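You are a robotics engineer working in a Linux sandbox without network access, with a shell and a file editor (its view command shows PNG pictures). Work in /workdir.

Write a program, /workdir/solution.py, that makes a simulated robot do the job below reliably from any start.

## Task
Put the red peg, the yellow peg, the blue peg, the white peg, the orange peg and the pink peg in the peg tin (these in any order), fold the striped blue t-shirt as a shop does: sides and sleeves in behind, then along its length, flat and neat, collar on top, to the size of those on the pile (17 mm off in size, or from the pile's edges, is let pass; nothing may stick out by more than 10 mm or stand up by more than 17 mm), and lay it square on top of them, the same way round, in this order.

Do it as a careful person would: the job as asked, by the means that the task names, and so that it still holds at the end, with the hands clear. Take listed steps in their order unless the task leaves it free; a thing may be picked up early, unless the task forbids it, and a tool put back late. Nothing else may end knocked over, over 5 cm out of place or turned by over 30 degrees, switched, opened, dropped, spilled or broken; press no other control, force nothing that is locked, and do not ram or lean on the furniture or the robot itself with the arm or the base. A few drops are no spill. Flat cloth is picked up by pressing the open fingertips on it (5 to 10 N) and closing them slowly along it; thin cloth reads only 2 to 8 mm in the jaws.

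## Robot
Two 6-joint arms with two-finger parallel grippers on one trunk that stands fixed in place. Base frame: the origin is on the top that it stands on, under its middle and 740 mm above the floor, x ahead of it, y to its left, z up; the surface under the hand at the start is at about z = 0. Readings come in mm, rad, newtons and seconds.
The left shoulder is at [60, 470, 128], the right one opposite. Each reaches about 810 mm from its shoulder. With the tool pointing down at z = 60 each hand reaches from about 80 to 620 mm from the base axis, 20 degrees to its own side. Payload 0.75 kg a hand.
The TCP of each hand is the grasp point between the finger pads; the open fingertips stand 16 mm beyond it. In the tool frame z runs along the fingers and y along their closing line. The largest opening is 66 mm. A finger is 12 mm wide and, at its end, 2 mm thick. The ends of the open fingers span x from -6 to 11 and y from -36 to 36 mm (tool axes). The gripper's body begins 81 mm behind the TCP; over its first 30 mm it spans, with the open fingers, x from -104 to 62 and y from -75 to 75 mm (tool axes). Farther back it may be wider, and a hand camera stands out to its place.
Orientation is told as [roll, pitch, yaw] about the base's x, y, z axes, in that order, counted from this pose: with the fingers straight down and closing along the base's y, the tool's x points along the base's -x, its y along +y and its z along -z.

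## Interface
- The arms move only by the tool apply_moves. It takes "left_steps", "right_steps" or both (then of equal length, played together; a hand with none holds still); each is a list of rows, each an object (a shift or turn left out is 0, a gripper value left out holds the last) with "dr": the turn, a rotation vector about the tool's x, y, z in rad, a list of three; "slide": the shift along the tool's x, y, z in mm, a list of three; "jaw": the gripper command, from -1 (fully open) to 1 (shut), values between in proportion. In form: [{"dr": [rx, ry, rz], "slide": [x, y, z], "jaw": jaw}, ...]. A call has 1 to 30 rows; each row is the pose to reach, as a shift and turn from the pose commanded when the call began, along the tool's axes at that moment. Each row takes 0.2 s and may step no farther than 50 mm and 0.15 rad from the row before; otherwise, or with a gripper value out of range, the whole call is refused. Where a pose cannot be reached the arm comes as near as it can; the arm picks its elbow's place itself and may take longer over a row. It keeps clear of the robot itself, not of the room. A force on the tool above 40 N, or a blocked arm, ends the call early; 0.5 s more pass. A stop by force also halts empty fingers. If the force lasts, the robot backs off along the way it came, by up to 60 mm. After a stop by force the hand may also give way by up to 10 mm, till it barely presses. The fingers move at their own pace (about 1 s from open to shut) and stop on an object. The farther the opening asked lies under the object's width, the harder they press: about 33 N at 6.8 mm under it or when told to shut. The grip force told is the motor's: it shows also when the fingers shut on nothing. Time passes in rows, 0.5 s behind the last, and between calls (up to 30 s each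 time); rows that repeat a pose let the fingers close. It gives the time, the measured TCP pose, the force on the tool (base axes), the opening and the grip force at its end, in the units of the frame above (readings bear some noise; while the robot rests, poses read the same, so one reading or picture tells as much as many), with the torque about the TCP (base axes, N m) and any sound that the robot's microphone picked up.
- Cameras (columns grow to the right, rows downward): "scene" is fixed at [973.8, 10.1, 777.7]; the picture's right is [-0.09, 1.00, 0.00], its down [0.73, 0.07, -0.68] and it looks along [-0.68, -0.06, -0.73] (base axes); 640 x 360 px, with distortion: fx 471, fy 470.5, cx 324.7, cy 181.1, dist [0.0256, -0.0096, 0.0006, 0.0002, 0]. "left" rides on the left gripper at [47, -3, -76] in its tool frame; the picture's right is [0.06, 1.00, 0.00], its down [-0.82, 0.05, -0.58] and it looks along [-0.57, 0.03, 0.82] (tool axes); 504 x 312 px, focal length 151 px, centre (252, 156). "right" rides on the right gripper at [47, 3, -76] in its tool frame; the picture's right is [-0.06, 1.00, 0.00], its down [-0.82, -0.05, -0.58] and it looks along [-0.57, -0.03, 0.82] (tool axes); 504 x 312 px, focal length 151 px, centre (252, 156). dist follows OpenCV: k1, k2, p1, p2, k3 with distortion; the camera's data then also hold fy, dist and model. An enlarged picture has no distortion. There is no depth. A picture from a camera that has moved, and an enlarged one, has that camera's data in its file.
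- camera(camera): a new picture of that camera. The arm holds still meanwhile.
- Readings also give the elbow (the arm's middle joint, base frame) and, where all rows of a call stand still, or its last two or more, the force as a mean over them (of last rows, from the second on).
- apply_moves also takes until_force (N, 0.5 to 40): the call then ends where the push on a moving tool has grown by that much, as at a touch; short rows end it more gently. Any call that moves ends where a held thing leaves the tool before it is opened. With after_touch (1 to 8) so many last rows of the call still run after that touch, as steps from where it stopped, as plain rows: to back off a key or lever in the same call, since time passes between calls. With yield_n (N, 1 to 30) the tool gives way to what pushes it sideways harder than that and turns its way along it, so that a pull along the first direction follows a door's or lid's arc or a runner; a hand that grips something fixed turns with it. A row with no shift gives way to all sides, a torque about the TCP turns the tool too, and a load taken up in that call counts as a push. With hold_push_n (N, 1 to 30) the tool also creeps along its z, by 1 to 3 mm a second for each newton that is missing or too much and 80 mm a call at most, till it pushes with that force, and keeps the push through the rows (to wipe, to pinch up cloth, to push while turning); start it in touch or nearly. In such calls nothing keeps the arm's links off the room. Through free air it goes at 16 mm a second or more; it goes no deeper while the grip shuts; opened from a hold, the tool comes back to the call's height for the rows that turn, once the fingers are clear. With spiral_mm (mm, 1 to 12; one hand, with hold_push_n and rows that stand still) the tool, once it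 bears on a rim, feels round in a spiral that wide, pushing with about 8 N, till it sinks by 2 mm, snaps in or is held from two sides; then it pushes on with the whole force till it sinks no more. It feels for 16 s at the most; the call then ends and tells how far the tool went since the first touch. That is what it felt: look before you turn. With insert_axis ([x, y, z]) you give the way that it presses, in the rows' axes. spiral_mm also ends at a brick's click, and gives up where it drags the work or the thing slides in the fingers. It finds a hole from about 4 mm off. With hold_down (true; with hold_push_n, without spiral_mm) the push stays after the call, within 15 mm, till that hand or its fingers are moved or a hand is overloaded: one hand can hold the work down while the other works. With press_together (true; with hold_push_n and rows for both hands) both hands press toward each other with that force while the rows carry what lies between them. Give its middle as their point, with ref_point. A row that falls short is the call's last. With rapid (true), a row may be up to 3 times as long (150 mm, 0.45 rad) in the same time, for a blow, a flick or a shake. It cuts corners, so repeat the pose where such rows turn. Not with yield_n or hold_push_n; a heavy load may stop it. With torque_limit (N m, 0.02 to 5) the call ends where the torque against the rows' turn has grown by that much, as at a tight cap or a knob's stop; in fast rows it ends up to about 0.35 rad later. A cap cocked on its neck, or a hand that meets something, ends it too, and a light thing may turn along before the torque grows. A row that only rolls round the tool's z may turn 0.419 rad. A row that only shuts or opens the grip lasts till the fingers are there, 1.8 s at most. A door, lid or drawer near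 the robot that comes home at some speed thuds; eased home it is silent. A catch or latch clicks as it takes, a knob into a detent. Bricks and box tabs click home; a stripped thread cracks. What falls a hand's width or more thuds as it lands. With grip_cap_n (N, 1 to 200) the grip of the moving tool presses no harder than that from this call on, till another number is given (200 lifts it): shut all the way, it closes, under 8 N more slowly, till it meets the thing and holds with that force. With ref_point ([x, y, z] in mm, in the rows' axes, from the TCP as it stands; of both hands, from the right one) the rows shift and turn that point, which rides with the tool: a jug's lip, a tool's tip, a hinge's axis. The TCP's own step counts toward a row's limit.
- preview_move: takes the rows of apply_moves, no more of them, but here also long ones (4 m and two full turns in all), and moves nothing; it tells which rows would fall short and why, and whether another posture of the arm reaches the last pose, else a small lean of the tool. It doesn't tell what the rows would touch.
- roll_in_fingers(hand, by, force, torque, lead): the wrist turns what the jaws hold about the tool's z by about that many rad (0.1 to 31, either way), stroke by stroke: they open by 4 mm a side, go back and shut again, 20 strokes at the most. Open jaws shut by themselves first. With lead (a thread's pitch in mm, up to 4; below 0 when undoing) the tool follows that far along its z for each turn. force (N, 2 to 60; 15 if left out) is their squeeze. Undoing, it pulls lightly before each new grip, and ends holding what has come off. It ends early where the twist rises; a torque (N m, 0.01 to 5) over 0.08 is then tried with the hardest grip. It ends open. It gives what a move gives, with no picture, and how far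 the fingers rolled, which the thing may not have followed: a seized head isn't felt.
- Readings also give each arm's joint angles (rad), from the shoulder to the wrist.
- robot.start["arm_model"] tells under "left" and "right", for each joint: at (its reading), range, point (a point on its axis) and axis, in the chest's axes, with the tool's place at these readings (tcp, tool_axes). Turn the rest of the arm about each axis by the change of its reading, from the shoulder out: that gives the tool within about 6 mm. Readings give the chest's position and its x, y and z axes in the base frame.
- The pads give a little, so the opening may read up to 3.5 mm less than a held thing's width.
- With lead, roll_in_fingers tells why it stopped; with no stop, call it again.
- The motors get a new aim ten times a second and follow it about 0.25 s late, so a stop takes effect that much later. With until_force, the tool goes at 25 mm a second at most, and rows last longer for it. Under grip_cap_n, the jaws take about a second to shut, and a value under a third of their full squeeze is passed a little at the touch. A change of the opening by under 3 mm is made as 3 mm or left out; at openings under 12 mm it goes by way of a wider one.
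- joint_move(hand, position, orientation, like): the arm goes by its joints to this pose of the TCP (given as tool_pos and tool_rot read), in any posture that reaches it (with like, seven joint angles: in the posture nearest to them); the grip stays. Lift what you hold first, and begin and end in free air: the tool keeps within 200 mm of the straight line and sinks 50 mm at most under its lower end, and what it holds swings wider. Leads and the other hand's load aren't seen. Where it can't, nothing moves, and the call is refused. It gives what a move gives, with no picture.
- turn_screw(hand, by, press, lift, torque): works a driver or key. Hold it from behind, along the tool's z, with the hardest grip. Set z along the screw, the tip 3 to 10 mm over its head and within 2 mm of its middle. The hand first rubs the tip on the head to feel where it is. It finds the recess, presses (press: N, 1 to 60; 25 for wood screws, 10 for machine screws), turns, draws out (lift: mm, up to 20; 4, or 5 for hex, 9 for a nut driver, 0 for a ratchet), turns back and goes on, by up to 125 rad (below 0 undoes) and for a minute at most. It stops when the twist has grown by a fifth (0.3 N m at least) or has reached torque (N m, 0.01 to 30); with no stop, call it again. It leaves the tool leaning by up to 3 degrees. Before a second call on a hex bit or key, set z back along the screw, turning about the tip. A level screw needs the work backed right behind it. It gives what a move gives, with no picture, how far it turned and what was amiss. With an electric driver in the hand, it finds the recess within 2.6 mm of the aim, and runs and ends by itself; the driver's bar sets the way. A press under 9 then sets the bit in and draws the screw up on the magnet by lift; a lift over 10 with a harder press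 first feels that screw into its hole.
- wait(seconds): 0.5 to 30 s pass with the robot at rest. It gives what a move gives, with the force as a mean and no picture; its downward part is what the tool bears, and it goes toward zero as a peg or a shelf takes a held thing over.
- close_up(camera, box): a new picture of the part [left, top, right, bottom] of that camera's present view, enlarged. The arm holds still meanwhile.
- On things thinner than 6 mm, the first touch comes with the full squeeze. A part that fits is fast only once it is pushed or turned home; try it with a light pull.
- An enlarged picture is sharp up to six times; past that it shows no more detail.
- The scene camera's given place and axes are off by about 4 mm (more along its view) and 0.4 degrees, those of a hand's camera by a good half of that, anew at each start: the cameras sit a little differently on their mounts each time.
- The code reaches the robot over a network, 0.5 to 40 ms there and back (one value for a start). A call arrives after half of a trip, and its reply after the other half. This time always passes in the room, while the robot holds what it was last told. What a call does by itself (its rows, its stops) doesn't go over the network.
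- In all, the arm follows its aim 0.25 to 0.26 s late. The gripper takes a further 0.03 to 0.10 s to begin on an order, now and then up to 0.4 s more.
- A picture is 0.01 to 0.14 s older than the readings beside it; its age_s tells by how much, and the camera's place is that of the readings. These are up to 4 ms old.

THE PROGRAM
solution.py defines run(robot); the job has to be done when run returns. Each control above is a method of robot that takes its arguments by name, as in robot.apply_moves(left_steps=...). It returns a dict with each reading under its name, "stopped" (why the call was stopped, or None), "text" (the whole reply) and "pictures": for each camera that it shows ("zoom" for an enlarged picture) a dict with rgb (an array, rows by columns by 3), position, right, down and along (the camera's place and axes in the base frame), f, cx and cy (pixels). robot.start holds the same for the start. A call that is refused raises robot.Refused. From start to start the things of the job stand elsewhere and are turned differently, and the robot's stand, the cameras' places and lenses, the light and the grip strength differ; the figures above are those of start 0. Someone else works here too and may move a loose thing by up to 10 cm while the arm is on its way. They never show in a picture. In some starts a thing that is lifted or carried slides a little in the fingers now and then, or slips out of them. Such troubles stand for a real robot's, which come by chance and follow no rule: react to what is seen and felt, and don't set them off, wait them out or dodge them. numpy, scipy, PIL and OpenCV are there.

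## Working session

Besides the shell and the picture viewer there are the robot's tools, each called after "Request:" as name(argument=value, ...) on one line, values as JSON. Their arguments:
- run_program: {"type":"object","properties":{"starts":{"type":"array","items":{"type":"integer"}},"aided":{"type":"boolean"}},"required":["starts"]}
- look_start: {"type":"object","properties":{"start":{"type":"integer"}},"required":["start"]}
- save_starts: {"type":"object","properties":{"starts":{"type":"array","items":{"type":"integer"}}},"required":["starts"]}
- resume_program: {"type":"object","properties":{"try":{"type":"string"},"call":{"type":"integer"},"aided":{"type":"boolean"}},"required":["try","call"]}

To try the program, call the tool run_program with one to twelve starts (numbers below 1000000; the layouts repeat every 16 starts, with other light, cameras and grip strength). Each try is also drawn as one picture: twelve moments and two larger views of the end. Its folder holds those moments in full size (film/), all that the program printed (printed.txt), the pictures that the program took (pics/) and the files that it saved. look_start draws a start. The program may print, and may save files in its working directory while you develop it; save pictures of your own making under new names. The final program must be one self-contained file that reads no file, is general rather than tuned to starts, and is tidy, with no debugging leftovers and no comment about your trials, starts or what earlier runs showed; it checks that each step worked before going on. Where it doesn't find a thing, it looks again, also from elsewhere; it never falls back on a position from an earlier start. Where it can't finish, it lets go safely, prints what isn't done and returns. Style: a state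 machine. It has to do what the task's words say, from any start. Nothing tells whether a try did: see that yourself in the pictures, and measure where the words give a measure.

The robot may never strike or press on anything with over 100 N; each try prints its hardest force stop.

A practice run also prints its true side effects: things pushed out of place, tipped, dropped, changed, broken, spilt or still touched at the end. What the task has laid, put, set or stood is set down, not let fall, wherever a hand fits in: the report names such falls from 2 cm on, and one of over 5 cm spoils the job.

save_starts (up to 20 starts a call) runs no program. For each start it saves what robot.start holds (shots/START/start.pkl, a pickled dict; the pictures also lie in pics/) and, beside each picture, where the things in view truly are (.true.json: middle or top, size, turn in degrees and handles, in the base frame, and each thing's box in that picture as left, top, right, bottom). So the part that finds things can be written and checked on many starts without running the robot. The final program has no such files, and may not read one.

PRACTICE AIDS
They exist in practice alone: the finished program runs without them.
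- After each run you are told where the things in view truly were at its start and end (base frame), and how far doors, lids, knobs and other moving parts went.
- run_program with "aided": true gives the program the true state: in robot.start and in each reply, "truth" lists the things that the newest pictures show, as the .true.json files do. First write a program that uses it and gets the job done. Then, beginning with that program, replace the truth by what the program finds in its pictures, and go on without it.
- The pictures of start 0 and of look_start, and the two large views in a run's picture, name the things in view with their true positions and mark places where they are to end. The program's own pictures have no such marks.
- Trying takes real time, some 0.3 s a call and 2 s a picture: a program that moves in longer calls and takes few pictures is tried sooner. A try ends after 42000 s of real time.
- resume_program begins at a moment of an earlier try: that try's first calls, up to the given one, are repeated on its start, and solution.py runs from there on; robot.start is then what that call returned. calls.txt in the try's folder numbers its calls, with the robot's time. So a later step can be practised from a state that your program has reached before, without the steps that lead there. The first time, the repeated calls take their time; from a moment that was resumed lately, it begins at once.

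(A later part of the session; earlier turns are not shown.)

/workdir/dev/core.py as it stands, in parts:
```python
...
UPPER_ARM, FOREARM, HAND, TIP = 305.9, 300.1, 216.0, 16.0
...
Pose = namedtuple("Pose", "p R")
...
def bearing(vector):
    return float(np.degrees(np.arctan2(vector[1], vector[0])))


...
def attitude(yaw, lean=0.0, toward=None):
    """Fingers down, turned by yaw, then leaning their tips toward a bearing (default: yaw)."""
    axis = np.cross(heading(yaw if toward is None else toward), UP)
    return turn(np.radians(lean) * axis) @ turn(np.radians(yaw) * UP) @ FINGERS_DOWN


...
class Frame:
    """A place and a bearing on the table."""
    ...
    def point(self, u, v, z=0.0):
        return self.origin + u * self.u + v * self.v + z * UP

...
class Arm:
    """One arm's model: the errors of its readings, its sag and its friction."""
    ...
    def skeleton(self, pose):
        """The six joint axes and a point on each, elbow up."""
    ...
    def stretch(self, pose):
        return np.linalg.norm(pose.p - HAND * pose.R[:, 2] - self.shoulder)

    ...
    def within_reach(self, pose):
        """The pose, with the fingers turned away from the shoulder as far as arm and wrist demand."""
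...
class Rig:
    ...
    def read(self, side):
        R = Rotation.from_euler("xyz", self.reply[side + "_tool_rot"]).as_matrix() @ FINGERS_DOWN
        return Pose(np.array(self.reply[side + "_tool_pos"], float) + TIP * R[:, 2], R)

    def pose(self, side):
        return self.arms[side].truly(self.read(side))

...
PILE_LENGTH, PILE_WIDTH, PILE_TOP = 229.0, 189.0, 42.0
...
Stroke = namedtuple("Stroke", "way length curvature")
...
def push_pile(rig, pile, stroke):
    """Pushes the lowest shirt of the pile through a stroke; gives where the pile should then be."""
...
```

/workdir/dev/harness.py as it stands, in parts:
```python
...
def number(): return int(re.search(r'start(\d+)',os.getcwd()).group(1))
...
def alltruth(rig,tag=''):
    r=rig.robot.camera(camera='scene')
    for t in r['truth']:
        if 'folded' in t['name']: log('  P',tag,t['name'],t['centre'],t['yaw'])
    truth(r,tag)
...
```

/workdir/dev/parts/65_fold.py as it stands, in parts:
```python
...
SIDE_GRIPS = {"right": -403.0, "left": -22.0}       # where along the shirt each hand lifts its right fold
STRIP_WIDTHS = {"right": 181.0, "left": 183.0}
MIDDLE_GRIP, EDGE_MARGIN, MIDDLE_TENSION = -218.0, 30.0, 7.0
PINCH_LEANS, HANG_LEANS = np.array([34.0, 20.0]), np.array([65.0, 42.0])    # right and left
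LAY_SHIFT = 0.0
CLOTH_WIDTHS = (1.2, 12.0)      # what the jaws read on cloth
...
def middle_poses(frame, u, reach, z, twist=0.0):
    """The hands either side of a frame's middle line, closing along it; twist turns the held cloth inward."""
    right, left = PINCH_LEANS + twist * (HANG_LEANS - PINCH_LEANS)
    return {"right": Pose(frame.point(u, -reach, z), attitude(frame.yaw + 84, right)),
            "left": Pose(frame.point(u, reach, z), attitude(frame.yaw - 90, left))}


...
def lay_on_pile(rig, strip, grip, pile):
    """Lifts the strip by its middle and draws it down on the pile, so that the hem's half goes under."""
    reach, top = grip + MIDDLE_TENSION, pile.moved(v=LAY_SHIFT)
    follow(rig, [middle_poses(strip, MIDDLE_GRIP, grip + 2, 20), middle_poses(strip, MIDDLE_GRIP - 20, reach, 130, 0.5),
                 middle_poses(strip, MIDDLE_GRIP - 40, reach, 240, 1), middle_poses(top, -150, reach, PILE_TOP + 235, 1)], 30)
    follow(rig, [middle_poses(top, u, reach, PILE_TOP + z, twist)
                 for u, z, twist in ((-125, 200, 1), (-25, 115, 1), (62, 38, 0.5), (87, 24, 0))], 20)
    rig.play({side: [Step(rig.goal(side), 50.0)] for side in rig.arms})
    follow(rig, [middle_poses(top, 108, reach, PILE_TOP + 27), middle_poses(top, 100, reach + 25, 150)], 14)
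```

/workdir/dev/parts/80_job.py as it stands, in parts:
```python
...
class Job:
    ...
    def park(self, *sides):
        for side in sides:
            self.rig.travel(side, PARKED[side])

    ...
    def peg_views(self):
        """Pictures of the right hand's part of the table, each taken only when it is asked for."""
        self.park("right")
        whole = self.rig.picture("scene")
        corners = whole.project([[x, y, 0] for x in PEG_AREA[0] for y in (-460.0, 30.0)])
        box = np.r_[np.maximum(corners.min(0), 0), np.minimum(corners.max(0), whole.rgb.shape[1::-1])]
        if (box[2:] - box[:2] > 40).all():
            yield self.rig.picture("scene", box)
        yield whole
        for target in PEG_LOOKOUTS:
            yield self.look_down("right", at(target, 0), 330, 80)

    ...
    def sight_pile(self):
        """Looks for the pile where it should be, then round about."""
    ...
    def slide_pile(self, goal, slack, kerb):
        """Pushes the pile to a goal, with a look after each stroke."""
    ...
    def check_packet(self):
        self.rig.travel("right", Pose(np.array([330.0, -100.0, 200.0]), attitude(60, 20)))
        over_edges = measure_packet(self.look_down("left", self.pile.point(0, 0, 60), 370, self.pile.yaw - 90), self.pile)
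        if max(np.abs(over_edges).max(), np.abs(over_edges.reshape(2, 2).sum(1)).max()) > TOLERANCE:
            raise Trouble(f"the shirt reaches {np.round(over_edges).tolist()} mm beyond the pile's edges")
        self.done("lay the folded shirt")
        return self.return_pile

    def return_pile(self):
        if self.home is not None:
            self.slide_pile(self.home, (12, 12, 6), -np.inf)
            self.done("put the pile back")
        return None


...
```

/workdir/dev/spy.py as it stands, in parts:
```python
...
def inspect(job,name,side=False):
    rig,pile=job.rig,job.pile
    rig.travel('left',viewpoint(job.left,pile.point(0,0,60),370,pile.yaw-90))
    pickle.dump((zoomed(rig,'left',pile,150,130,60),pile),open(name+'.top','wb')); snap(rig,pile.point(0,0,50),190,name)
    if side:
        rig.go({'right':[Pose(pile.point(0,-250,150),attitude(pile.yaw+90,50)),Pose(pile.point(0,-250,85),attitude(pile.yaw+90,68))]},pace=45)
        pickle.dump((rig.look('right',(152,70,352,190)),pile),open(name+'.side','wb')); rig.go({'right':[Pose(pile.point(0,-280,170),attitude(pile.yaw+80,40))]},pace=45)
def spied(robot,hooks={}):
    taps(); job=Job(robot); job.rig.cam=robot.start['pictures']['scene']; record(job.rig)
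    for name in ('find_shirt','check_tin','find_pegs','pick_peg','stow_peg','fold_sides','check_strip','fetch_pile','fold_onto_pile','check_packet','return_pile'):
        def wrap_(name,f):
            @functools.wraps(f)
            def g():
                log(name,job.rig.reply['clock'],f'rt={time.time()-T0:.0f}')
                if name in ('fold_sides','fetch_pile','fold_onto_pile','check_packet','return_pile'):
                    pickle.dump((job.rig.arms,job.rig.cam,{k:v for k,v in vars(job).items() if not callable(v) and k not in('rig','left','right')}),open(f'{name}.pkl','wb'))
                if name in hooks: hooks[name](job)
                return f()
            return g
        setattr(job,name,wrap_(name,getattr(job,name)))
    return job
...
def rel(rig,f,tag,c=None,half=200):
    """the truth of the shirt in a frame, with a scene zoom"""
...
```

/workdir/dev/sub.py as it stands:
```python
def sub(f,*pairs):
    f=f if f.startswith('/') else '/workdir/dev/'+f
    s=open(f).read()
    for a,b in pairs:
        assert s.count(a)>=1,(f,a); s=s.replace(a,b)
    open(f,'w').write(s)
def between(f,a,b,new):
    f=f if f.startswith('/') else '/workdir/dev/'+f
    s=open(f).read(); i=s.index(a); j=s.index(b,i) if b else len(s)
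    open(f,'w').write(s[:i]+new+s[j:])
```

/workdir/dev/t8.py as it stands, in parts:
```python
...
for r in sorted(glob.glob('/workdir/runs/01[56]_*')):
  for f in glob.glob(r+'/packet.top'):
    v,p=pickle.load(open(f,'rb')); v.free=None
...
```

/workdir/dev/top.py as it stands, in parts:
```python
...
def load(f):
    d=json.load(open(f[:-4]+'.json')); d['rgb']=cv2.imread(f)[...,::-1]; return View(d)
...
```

View /workdir/dev/m.png

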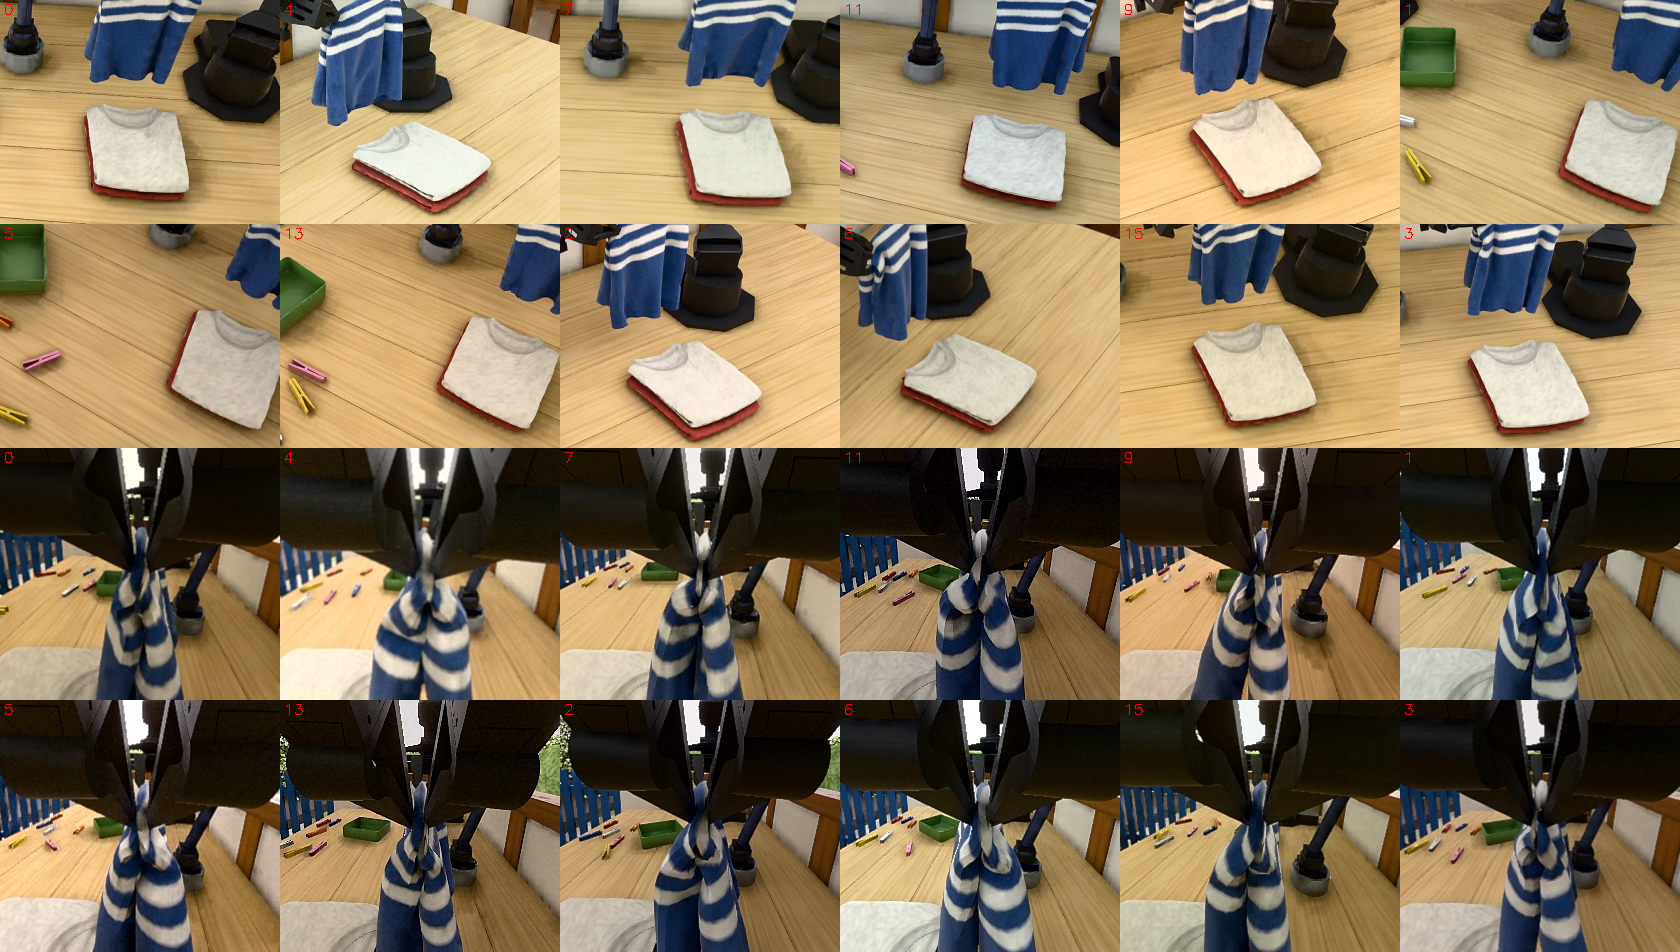

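```bash
cd /workdir/runs; for s in 5 6 15 11 7; do echo == $s; grep -E "plan_strokes|push_pile|PRINT|find_pile|find_loaded" 019_start$s/log.txt | head -14 | tr -s ' ' | tr '\n' ';'; echo; done; tail -14 019_start5/calls.txt; python3 - <<'E'
import json,glob,numpy as np
for n in range(16):
    T={}
    for f in glob.glob(f'/workdir/shots/{n}/pics/*.true.json'):
        t=json.load(open(f)); t=t if isinstance(t,list) else next(v for v in t.values() if isinstance(v,list))
        T.update({x['name']:x for x in t if 'folded' in x['name']})
    if T: print(n,[(k[7:10],x['centre'],x['yaw'],x.get('size')) for k,x in T.items()])
E
grep -h "  P " 01[0-8]*/log.txt | head -20
```

```text
== 5
 find_pile (355,578,-26); find_pile (355,578,-26); plan_strokes [(-90, 353, 28)]; push_pile (280,237,2); find_pile (277,244,4); plan_strokes []; plan_strokes [(90, 92, -13), (90, 255, -17)];PRINT return_pile: a hand fell short of its goal; plan_strokes [(90, 92, -13), (90, 255, -17)];PRINT return_pile: a hand fell short of its goal; plan_strokes [(90, 92, -13), (90, 255, -17)];PRINT return_pile: a hand fell short of its goal;PRINT Not done: put the pile back in its place;
== 6
 find_pile (395,587,-24); find_pile (395,587,-24); plan_strokes [(-90, 162, -1), (-90, 212, 25)]; push_pile (327,440,-25); find_pile (326,446,-23); plan_strokes [(-90, 216, 22)]; push_pile (282,235,-1); find_pile (285,240,2); plan_strokes []; plan_strokes [(90, 213, -28), (90, 156, 1)];PRINT return_pile: a hand fell short of its goal; plan_strokes [(90, 213, -28), (90, 156, 1)];PRINT return_pile: a hand fell short of its goal; plan_strokes [(90, 213, -28), (90, 156, 1)];
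== 15
 find_pile (312,586,-10); find_pile (312,584,-11); plan_strokes [(-90, 354, 13)]; push_pile (285,232,2); find_pile (289,238,5); plan_strokes []; plan_strokes [(90, 339, -17)];PRINT return_pile: a hand fell short of its goal; plan_strokes [(90, 339, -17)];PRINT return_pile: a hand fell short of its goal; plan_strokes [(90, 339, -17)];PRINT return_pile: a hand fell short of its goal;PRINT Not done: put the pile back in its place;
== 11
 find_pile (313,605,-6); find_pile (314,605,-6); plan_strokes [(-90, 373, 3)]; push_pile (285,234,-3); find_pile (280,240,-0); plan_strokes [];PRINT check_packet: the shirt reaches [-8.0, 0.0, 10.0, 12.0] mm beyond the pile's edges;PRINT check_packet: the shirt reaches [-8.0, 0.0, 10.0, 12.0] mm beyond the pile's edges; plan_strokes [(90, 116, -6), (90, 251, 1)];PRINT return_pile: a hand fell short of its goal; plan_strokes [(90, 116, -6), (90, 251, 1)];PRINT return_pile: a hand fell short of its goal; plan_strokes [(90, 116, -6), (90, 251, 1)];PRINT return_pile: a hand fell short of its goal;
== 7
 find_pile None; find_pile (480,471,8); find_pile (480,472,7); plan_strokes [(180, 174, -18), (-90, 247, 11)]; push_pile (308,480,-12); find_pile (294,480,-8); plan_strokes [(-90, 29, 6), (-90, 218, -2)]; push_pile (292,451,-2); find_pile (290,453,2); plan_strokes [(-90, 105, -11), (-90, 114, 9)]; push_pile (283,349,-9); find_pile (283,351,-5); plan_strokes [(-90, 118, 4)]; push_pile (277,233,-0);
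56 82.5 s close_up
57 84.1 s apply_moves
58 84.1 s close_up
59 88.0 s joint_move
60 89.0 s apply_moves
61 89.9 s apply_moves
62 91.2 s joint_move
63 92.1 s apply_moves
64 93.1 s apply_moves
65 94.3 s joint_move
66 95.3 s apply_moves
67 96.2 s apply_moves
68 97.0 s apply_moves
69 97.0 s camera
12 [('cre', [354.0, 540.0, 31.0], 106.0, [189.0, 229.0, 21.0]), ('red', [345.0, 529.0, 10.0], 104.0, [189.0, 229.0, 21.0])]
  P  folded red t-shirt [344.0, 533.0, 10.0] 104.0
  P  folded cream t-shirt [321.0, 611.0, 31.0] 126.0
  P  folded red t-shirt [344.0, 535.0, 10.0] 104.0
  P  folded cream t-shirt [346.0, 584.0, 31.0] 106.0
  P  folded red t-shirt [344.0, 532.0, 10.0] 104.0
  P  folded cream t-shirt [347.0, 571.0, 31.0] 107.0
  P  folded cream t-shirt [354.0, 540.0, 31.0] 106.0
  P  folded red t-shirt [345.0, 529.0, 10.0] 104.0
  P  folded cream t-shirt [376.0, 470.0, 29.0] 106.0
  P  folded red t-shirt [367.0, 458.0, 10.0] 103.0
  P  folded cream t-shirt [376.0, 469.0, 31.0] 106.0
  P  folded red t-shirt [367.0, 458.0, 10.0] 103.0
  P near folded cream t-shirt [285.0, 271.0, 31.0] 89.0
  P near folded red t-shirt [275.0, 269.0, 10.0] 86.0
  P packet folded cream t-shirt [285.0, 271.0, 31.0] 89.0
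  P packet folded red t-shirt [275.0, 269.0, 10.0] 86.0
  P back folded cream t-shirt [285.0, 271.0, 31.0] 89.0
  P back folded red t-shirt [275.0, 269.0, 10.0] 86.0
  P near folded cream t-shirt [284.0, 269.0, 31.0] 89.0
  P near folded red t-shirt [275.0, 268.0, 10.0] 86.0
```

```bash
cd /workdir/dev; cat > t9.py <<'E'
from core import *
import core
np.set_printoptions(precision=2,suppress=True,linewidth=200)
A=Arm('left')
def q(pose):
    ax,pv=A.skeleton(pose); across,along,pitch=ax[1],ax[3],ax[4]
    sa=lambda a,b,n:np.arctan2(np.cross(a,b)@n,a@b)
    up=(pv[2]-pv[1])/UPPER_ARM
    return np.array([-np.radians(bearing(pv[3]-pv[0])),np.arcsin(up[2]),np.arccos(up@along),sa(across,pitch,-along),np.arccos(along@pose.R[:,2]),sa(pitch,pose.R[:,1],-pose.R[:,2])])
class R:
    arms={'left':A}
    def travel(s,side,p): s.show(p)
    def show(s,p): p=A.within_reach(p); print('  ',p.p.round(),q(p),round(A.stretch(p)),'wrist',(p.p-HAND*p.R[:,2]).round(),'x',p.R[:,0])
    def go(s,r,pace):
        for p in [r['left'][0].pose,r['left'][1],r['left'][-3]]: s.show(p)
for name,P,S in (('5',(277,244,4),(90,92,-13)),('6',(285,240,2),(90,213,-28)),('15',(289,238,5),(90,339,-17)),('11',(280,240,0),(90,116,-6))):
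    print(name); push_pile(R(),Frame(P,P[2]),Stroke(S[0],S[1],np.radians(S[2])/S[1]))
E
python3 t9.py; grep -E "plan_strokes|push_pile|PRINT|find_pile|find_loaded" ../runs/019_start7/log.txt | tail -14; ls ../runs/019_start5/film | tail -4
```

```text
5
   [261. 116. 140.] [ 1.21  0.76  0.86 -0.34  2.05  2.73] 551 wrist [242. -17. 310.] x [ 0.04 -0.79 -0.61]
   [261. 116.  50.] [ 1.18  0.51  0.78 -0.27  2.09  2.78] 560 wrist [272. -44. 195.] x [ 0.05 -0.67 -0.74]
   [261. 116.  14.] [ 1.18  0.45  0.81 -0.26  2.01  2.81] 557 wrist [272. -44. 158.] x [ 0.05 -0.67 -0.74]
   [242. 247.  10.] [ 1.18  0.88  1.64 -0.4   1.56  2.76] 413 wrist [217.  89. 155.] x [-0.1  -0.66 -0.74]
6
   [266. 113. 140.] [ 1.22  0.75  0.85 -0.38  2.05  2.69] 552 wrist [240. -20. 309.] x [ 0.01 -0.79 -0.62]
   [266. 113.  50.] [ 1.18  0.49  0.75 -0.3   2.09  2.74] 563 wrist [272. -48. 195.] x [ 0.02 -0.67 -0.74]
   [266. 113.  14.] [ 1.18  0.44  0.78 -0.29  2.02  2.77] 560 wrist [272. -48. 158.] x [ 0.02 -0.67 -0.74]
   [267. 372.  10.] [ 1.06  1.17  2.18 -0.71  1.22  2.66] 279 wrist [197. 228. 155.] x [-0.29 -0.6  -0.74]
15
   [291. 111. 140.] [ 1.17  0.72  0.78 -0.39  2.04  2.67] 560 wrist [266. -17. 313.] x [ 0.05 -0.8  -0.59]
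   [291. 111.  50.] [ 1.14  0.48  0.7  -0.32  2.08  2.73] 569 wrist [298. -42. 203.] x [ 0.06 -0.7  -0.71]
   [291. 111.  14.] [ 1.13  0.37  0.65 -0.3   2.08  2.75] 575 wrist [305. -49. 158.] x [ 0.06 -0.67 -0.74]
   [282. 485.  10.] [ 0.64  1.26  2.34 -0.85  1.11  2.64] 237 wrist [248. 328. 155.] x [-0.14 -0.65 -0.74]
11
   [271. 114. 140.] [ 1.22  0.74  0.84 -0.4   2.05  2.65] 553 wrist [241. -21. 306.] x [-0.01 -0.77 -0.63]
   [271. 114.  50.] [ 1.18  0.5   0.76 -0.33  2.08  2.71] 562 wrist [271. -47. 195.] x [-0.   -0.67 -0.74]
   [271. 114.  14.] [ 1.18  0.45  0.79 -0.31  2.    2.74] 559 wrist [271. -47. 158.] x [-0.   -0.67 -0.74]
   [267. 264.  10.] [ 1.09  0.88  1.64 -0.42  1.55  2.73] 413 wrist [251. 104. 155.] x [-0.07 -0.67 -0.74]
PRINT check_packet: the shirt reaches [0.0, -2.0, 10.0, 10.0] mm beyond the pile's edges
    plan_strokes [(0, 169, -26), (90, 270, 29)]
    push_pile (440,208,-23)
    find_loaded_pile (441,205,-19)
    plan_strokes [(90, 43, -1), (90, 230, 26)]
PRINT return_pile: a hand fell short of its goal
    plan_strokes [(90, 43, -1), (90, 230, 26)]
    push_pile (455,245,-20)
    find_loaded_pile (455,244,-24)
    plan_strokes [(90, 234, 33)]
    push_pile (486,472,9)
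    find_loaded_pile (488,471,5)
    plan_strokes []
PRINT Not done: lay the folded shirt square on the pile
08_79s.png
09_90s.png
10_95s.png
11_97s.png
```

```bash
cd /workdir/runs; for s in 0 4 7 11 9 1 5 13 2 6 15 3; do echo -n "$s: "; grep -E "shut|laid" 019_start$s/log.txt | sed -E 's/.*w=//' | tr '\n' ' '; echo; done; cd ../dev; python3 - <<'E'
import re,pickle,cv2,numpy as np
from core import *
ims=[]
for s in (4,7,11,0,6,15,5,1):
    r=f'/workdir/runs/019_start{s}'; i=int(re.search(r'R hang.*\n   view (\d+)',open(r+'/log.txt').read()).group(1))
    im=cv2.resize(pickle.load(open(f'{r}/v{i:03d}.view','rb'))[0].rgb[::-1,::-1,::-1][120:,182:322],None,fx=2.8,fy=2.8,interpolation=cv2.INTER_CUBIC); cv2.putText(im,str(s),(3,14),0,.5,(0,0,255)); ims.append(im)
cv2.imwrite('m.png',np.vstack([np.hstack(ims[:4]),np.hstack(ims[4:])]))
E
```

```text
0: 3.0 4.0 3.0 3.6 6.3 4.0 
4: 7.4 3.1 3.1 3.1 6.2 6.7 
7: 3.5 4.2 3.2 4.0 6.5 7.0 
11: 4.3 3.8 4.0 3.8 7.0 7.0 
9: 4.5 3.2 4.2 3.2 4.8 6.8 
1: 4.6 4.3 3.8 4.0 6.2 7.4 
5: 4.1 3.8 3.8 3.6 6.0 6.2 
13: 3.3 4.3 3.0 4.0 6.3 5.9 
2: 3.2 4.0 3.0 3.7 6.7 4.2 
6: 4.4 4.1 4.1 3.7 7.0 7.0 
15: 5.2 3.4 4.3 3.3 6.8 6.2 
3: 4.1 4.2 3.6 3.6 5.7 6.9 
```

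View /workdir/dev/m.png

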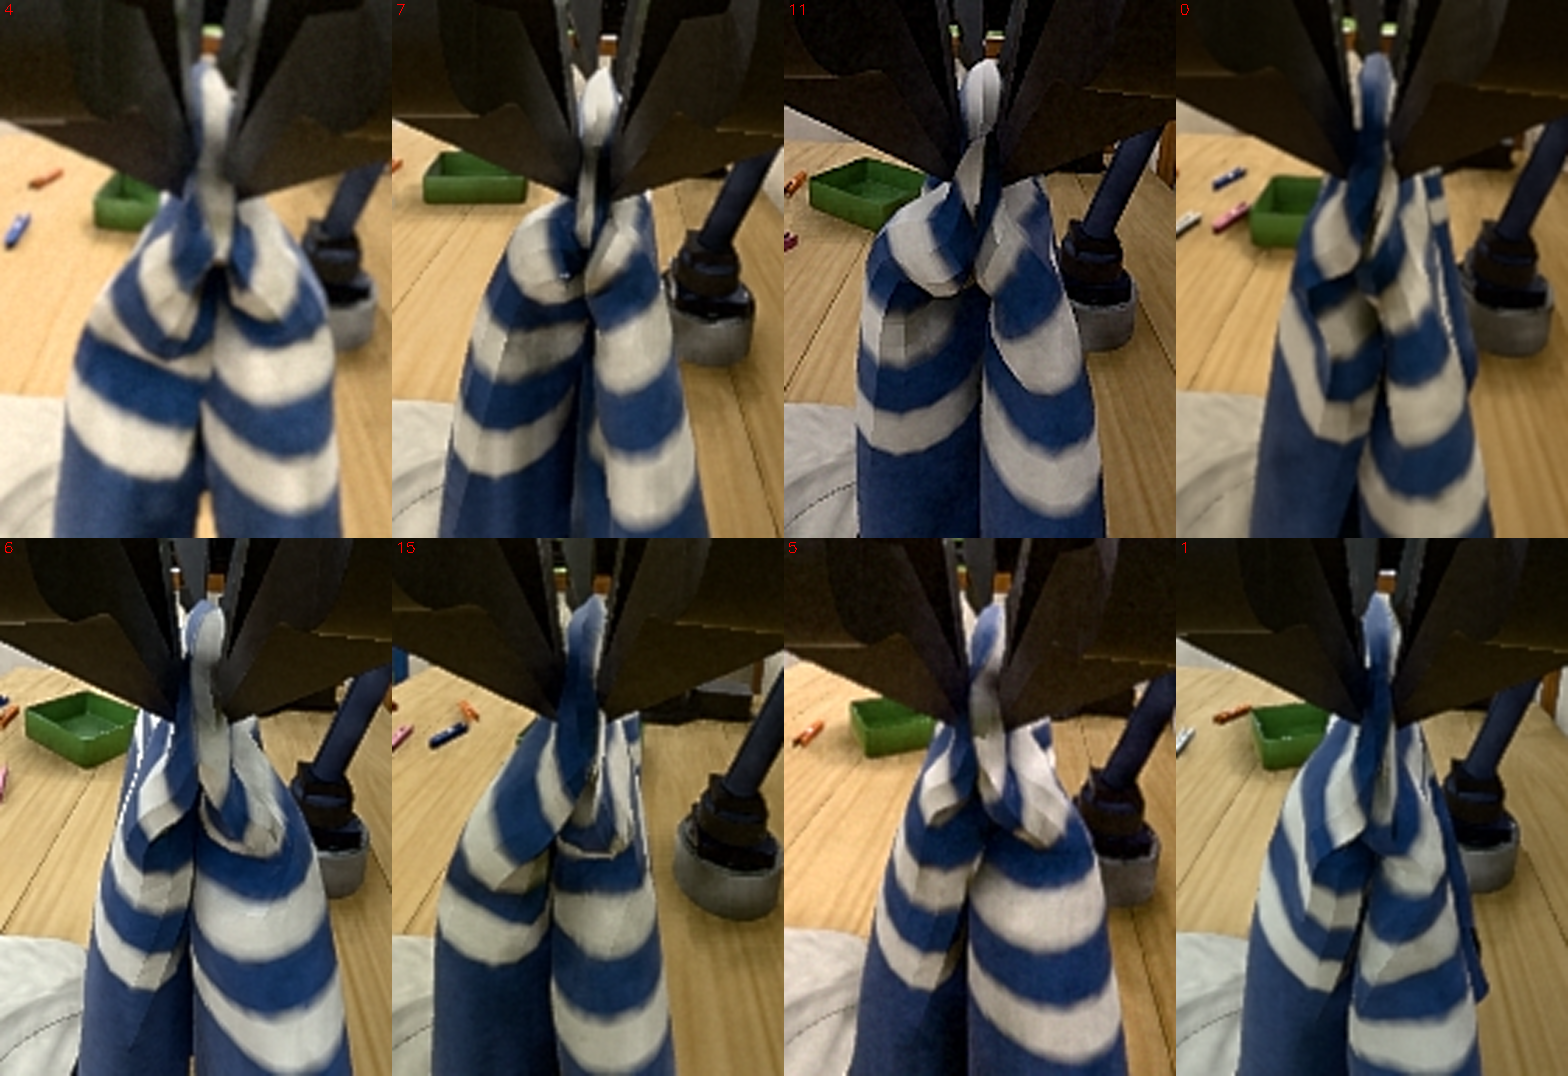

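```bash
cd /workdir/dev; python3 - <<'E'
from sub import *
sub('parts/65_fold.py',('{"right": 181.0, "left": 183.0}','{"right": 177.0, "left": 181.0}'),('LAY_SHIFT = 0.0','LAY_SHIFT = -2.0'),
 ("middle_poses(top, -150, reach, PILE_TOP + 235, 1)], 30)","middle_poses(top, -165, reach, PILE_TOP + 230, 1)], 30)"),
 ("((-125, 200, 1), (-25, 115, 1), (62, 38, 0.5), (87, 24, 0))","((-165, 175, 1), (-90, 170, 1), (-10, 100, 1), (62, 38, 0.5), (87, 24, 0))"))
sub('parts/80_job.py',('self.rig.travel("right", Pose(np.array([330.0, -100.0, 200.0]), attitude(60, 20)))','self.park("right")'),
 ("""            self.slide_pile(self.home, (12, 12, 6), -np.inf)""","""            self.park("right")
            self.sight_pile()
            self.slide_pile(self.home, (8, 8, 4), -np.inf)"""))
E
python3 build.py
cat > ../solution.py <<'E'
import sys; sys.path.insert(0,'/workdir/dev')
from spy import *
STARTS=[3,4,6,7,8,11,12,14,5,15,0,10]
@guarded
def run(robot):
    k=STARTS.index(number())
    core.MIDDLE_TENSION=[2.,7.,12.][k%3]; core.HANG_LEANS=np.array([(65,42),(72,56)][k//3%2],float)
    n=[0]; f0=core.follow
    def follow_(rig,w,pace):
        f0(rig,w,pace); n[0]+=1
        if n[0]==1: rel(rig,job.pile,'hang',job.pile.point(-165,0,170),150)
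    core.follow=follow_
    def look(job):
        if job.loaded and not os.path.exists('packet.top'): inspect(job,'packet'); rel(job.rig,job.pile,'packet')
    job=spied(robot,{'return_pile':look,'fetch_pile':lambda job:rel(job.rig,job.strip.frame,'strip',job.strip.frame.point(-220,0))}); job.run(); alltruth(job.rig,'end')
    if job.loaded: inspect(job,'end')
E
python3 - <<'E'
import re
s=open('/workdir/dev/dry2.py').read()
open('/tmp/d3.py','w').write(s.replace("for n in range(16):","core.HANG_LEANS=np.array([72.,56]);core.MIDDLE_TENSION=12.\nfor n in (0,5,7):"))
E
python3 /tmp/d3.py | cut -c1-150; python3 dry.py 3 2>&1 | tail -3
```

```text
   0 {'right': ([166.0, 120.0, 3.0], 16, 15), 'left': ([547.0, 117.0, 3.0], 10, 0)}
0 ['put the pegs in the tin'] 92 [545.  40.   0.]
   5 {'right': ([215.0, 72.0, 3.0], 0, -1), 'left': ([596.0, 66.0, 3.0], 32, -4)}
5 ['put the pegs in the tin'] 84 [545.  40.   0.]
   7 {'right': ([214.0, 18.0, 3.0], 0, 0), 'left': ([595.0, 16.0, 3.0], 48, -3)}
7 ['put the pegs in the tin'] 91 [545.  40.   0.]
check_strip: the shirt is 250 mm wide with its sides in
Not done: put the pegs in the tin; fold the shirt's sides in; lay the folded shirt square on the pile
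3 ok 184 calls 197 s 59 pics /tmp/tmpuje1xcjk_start3
```

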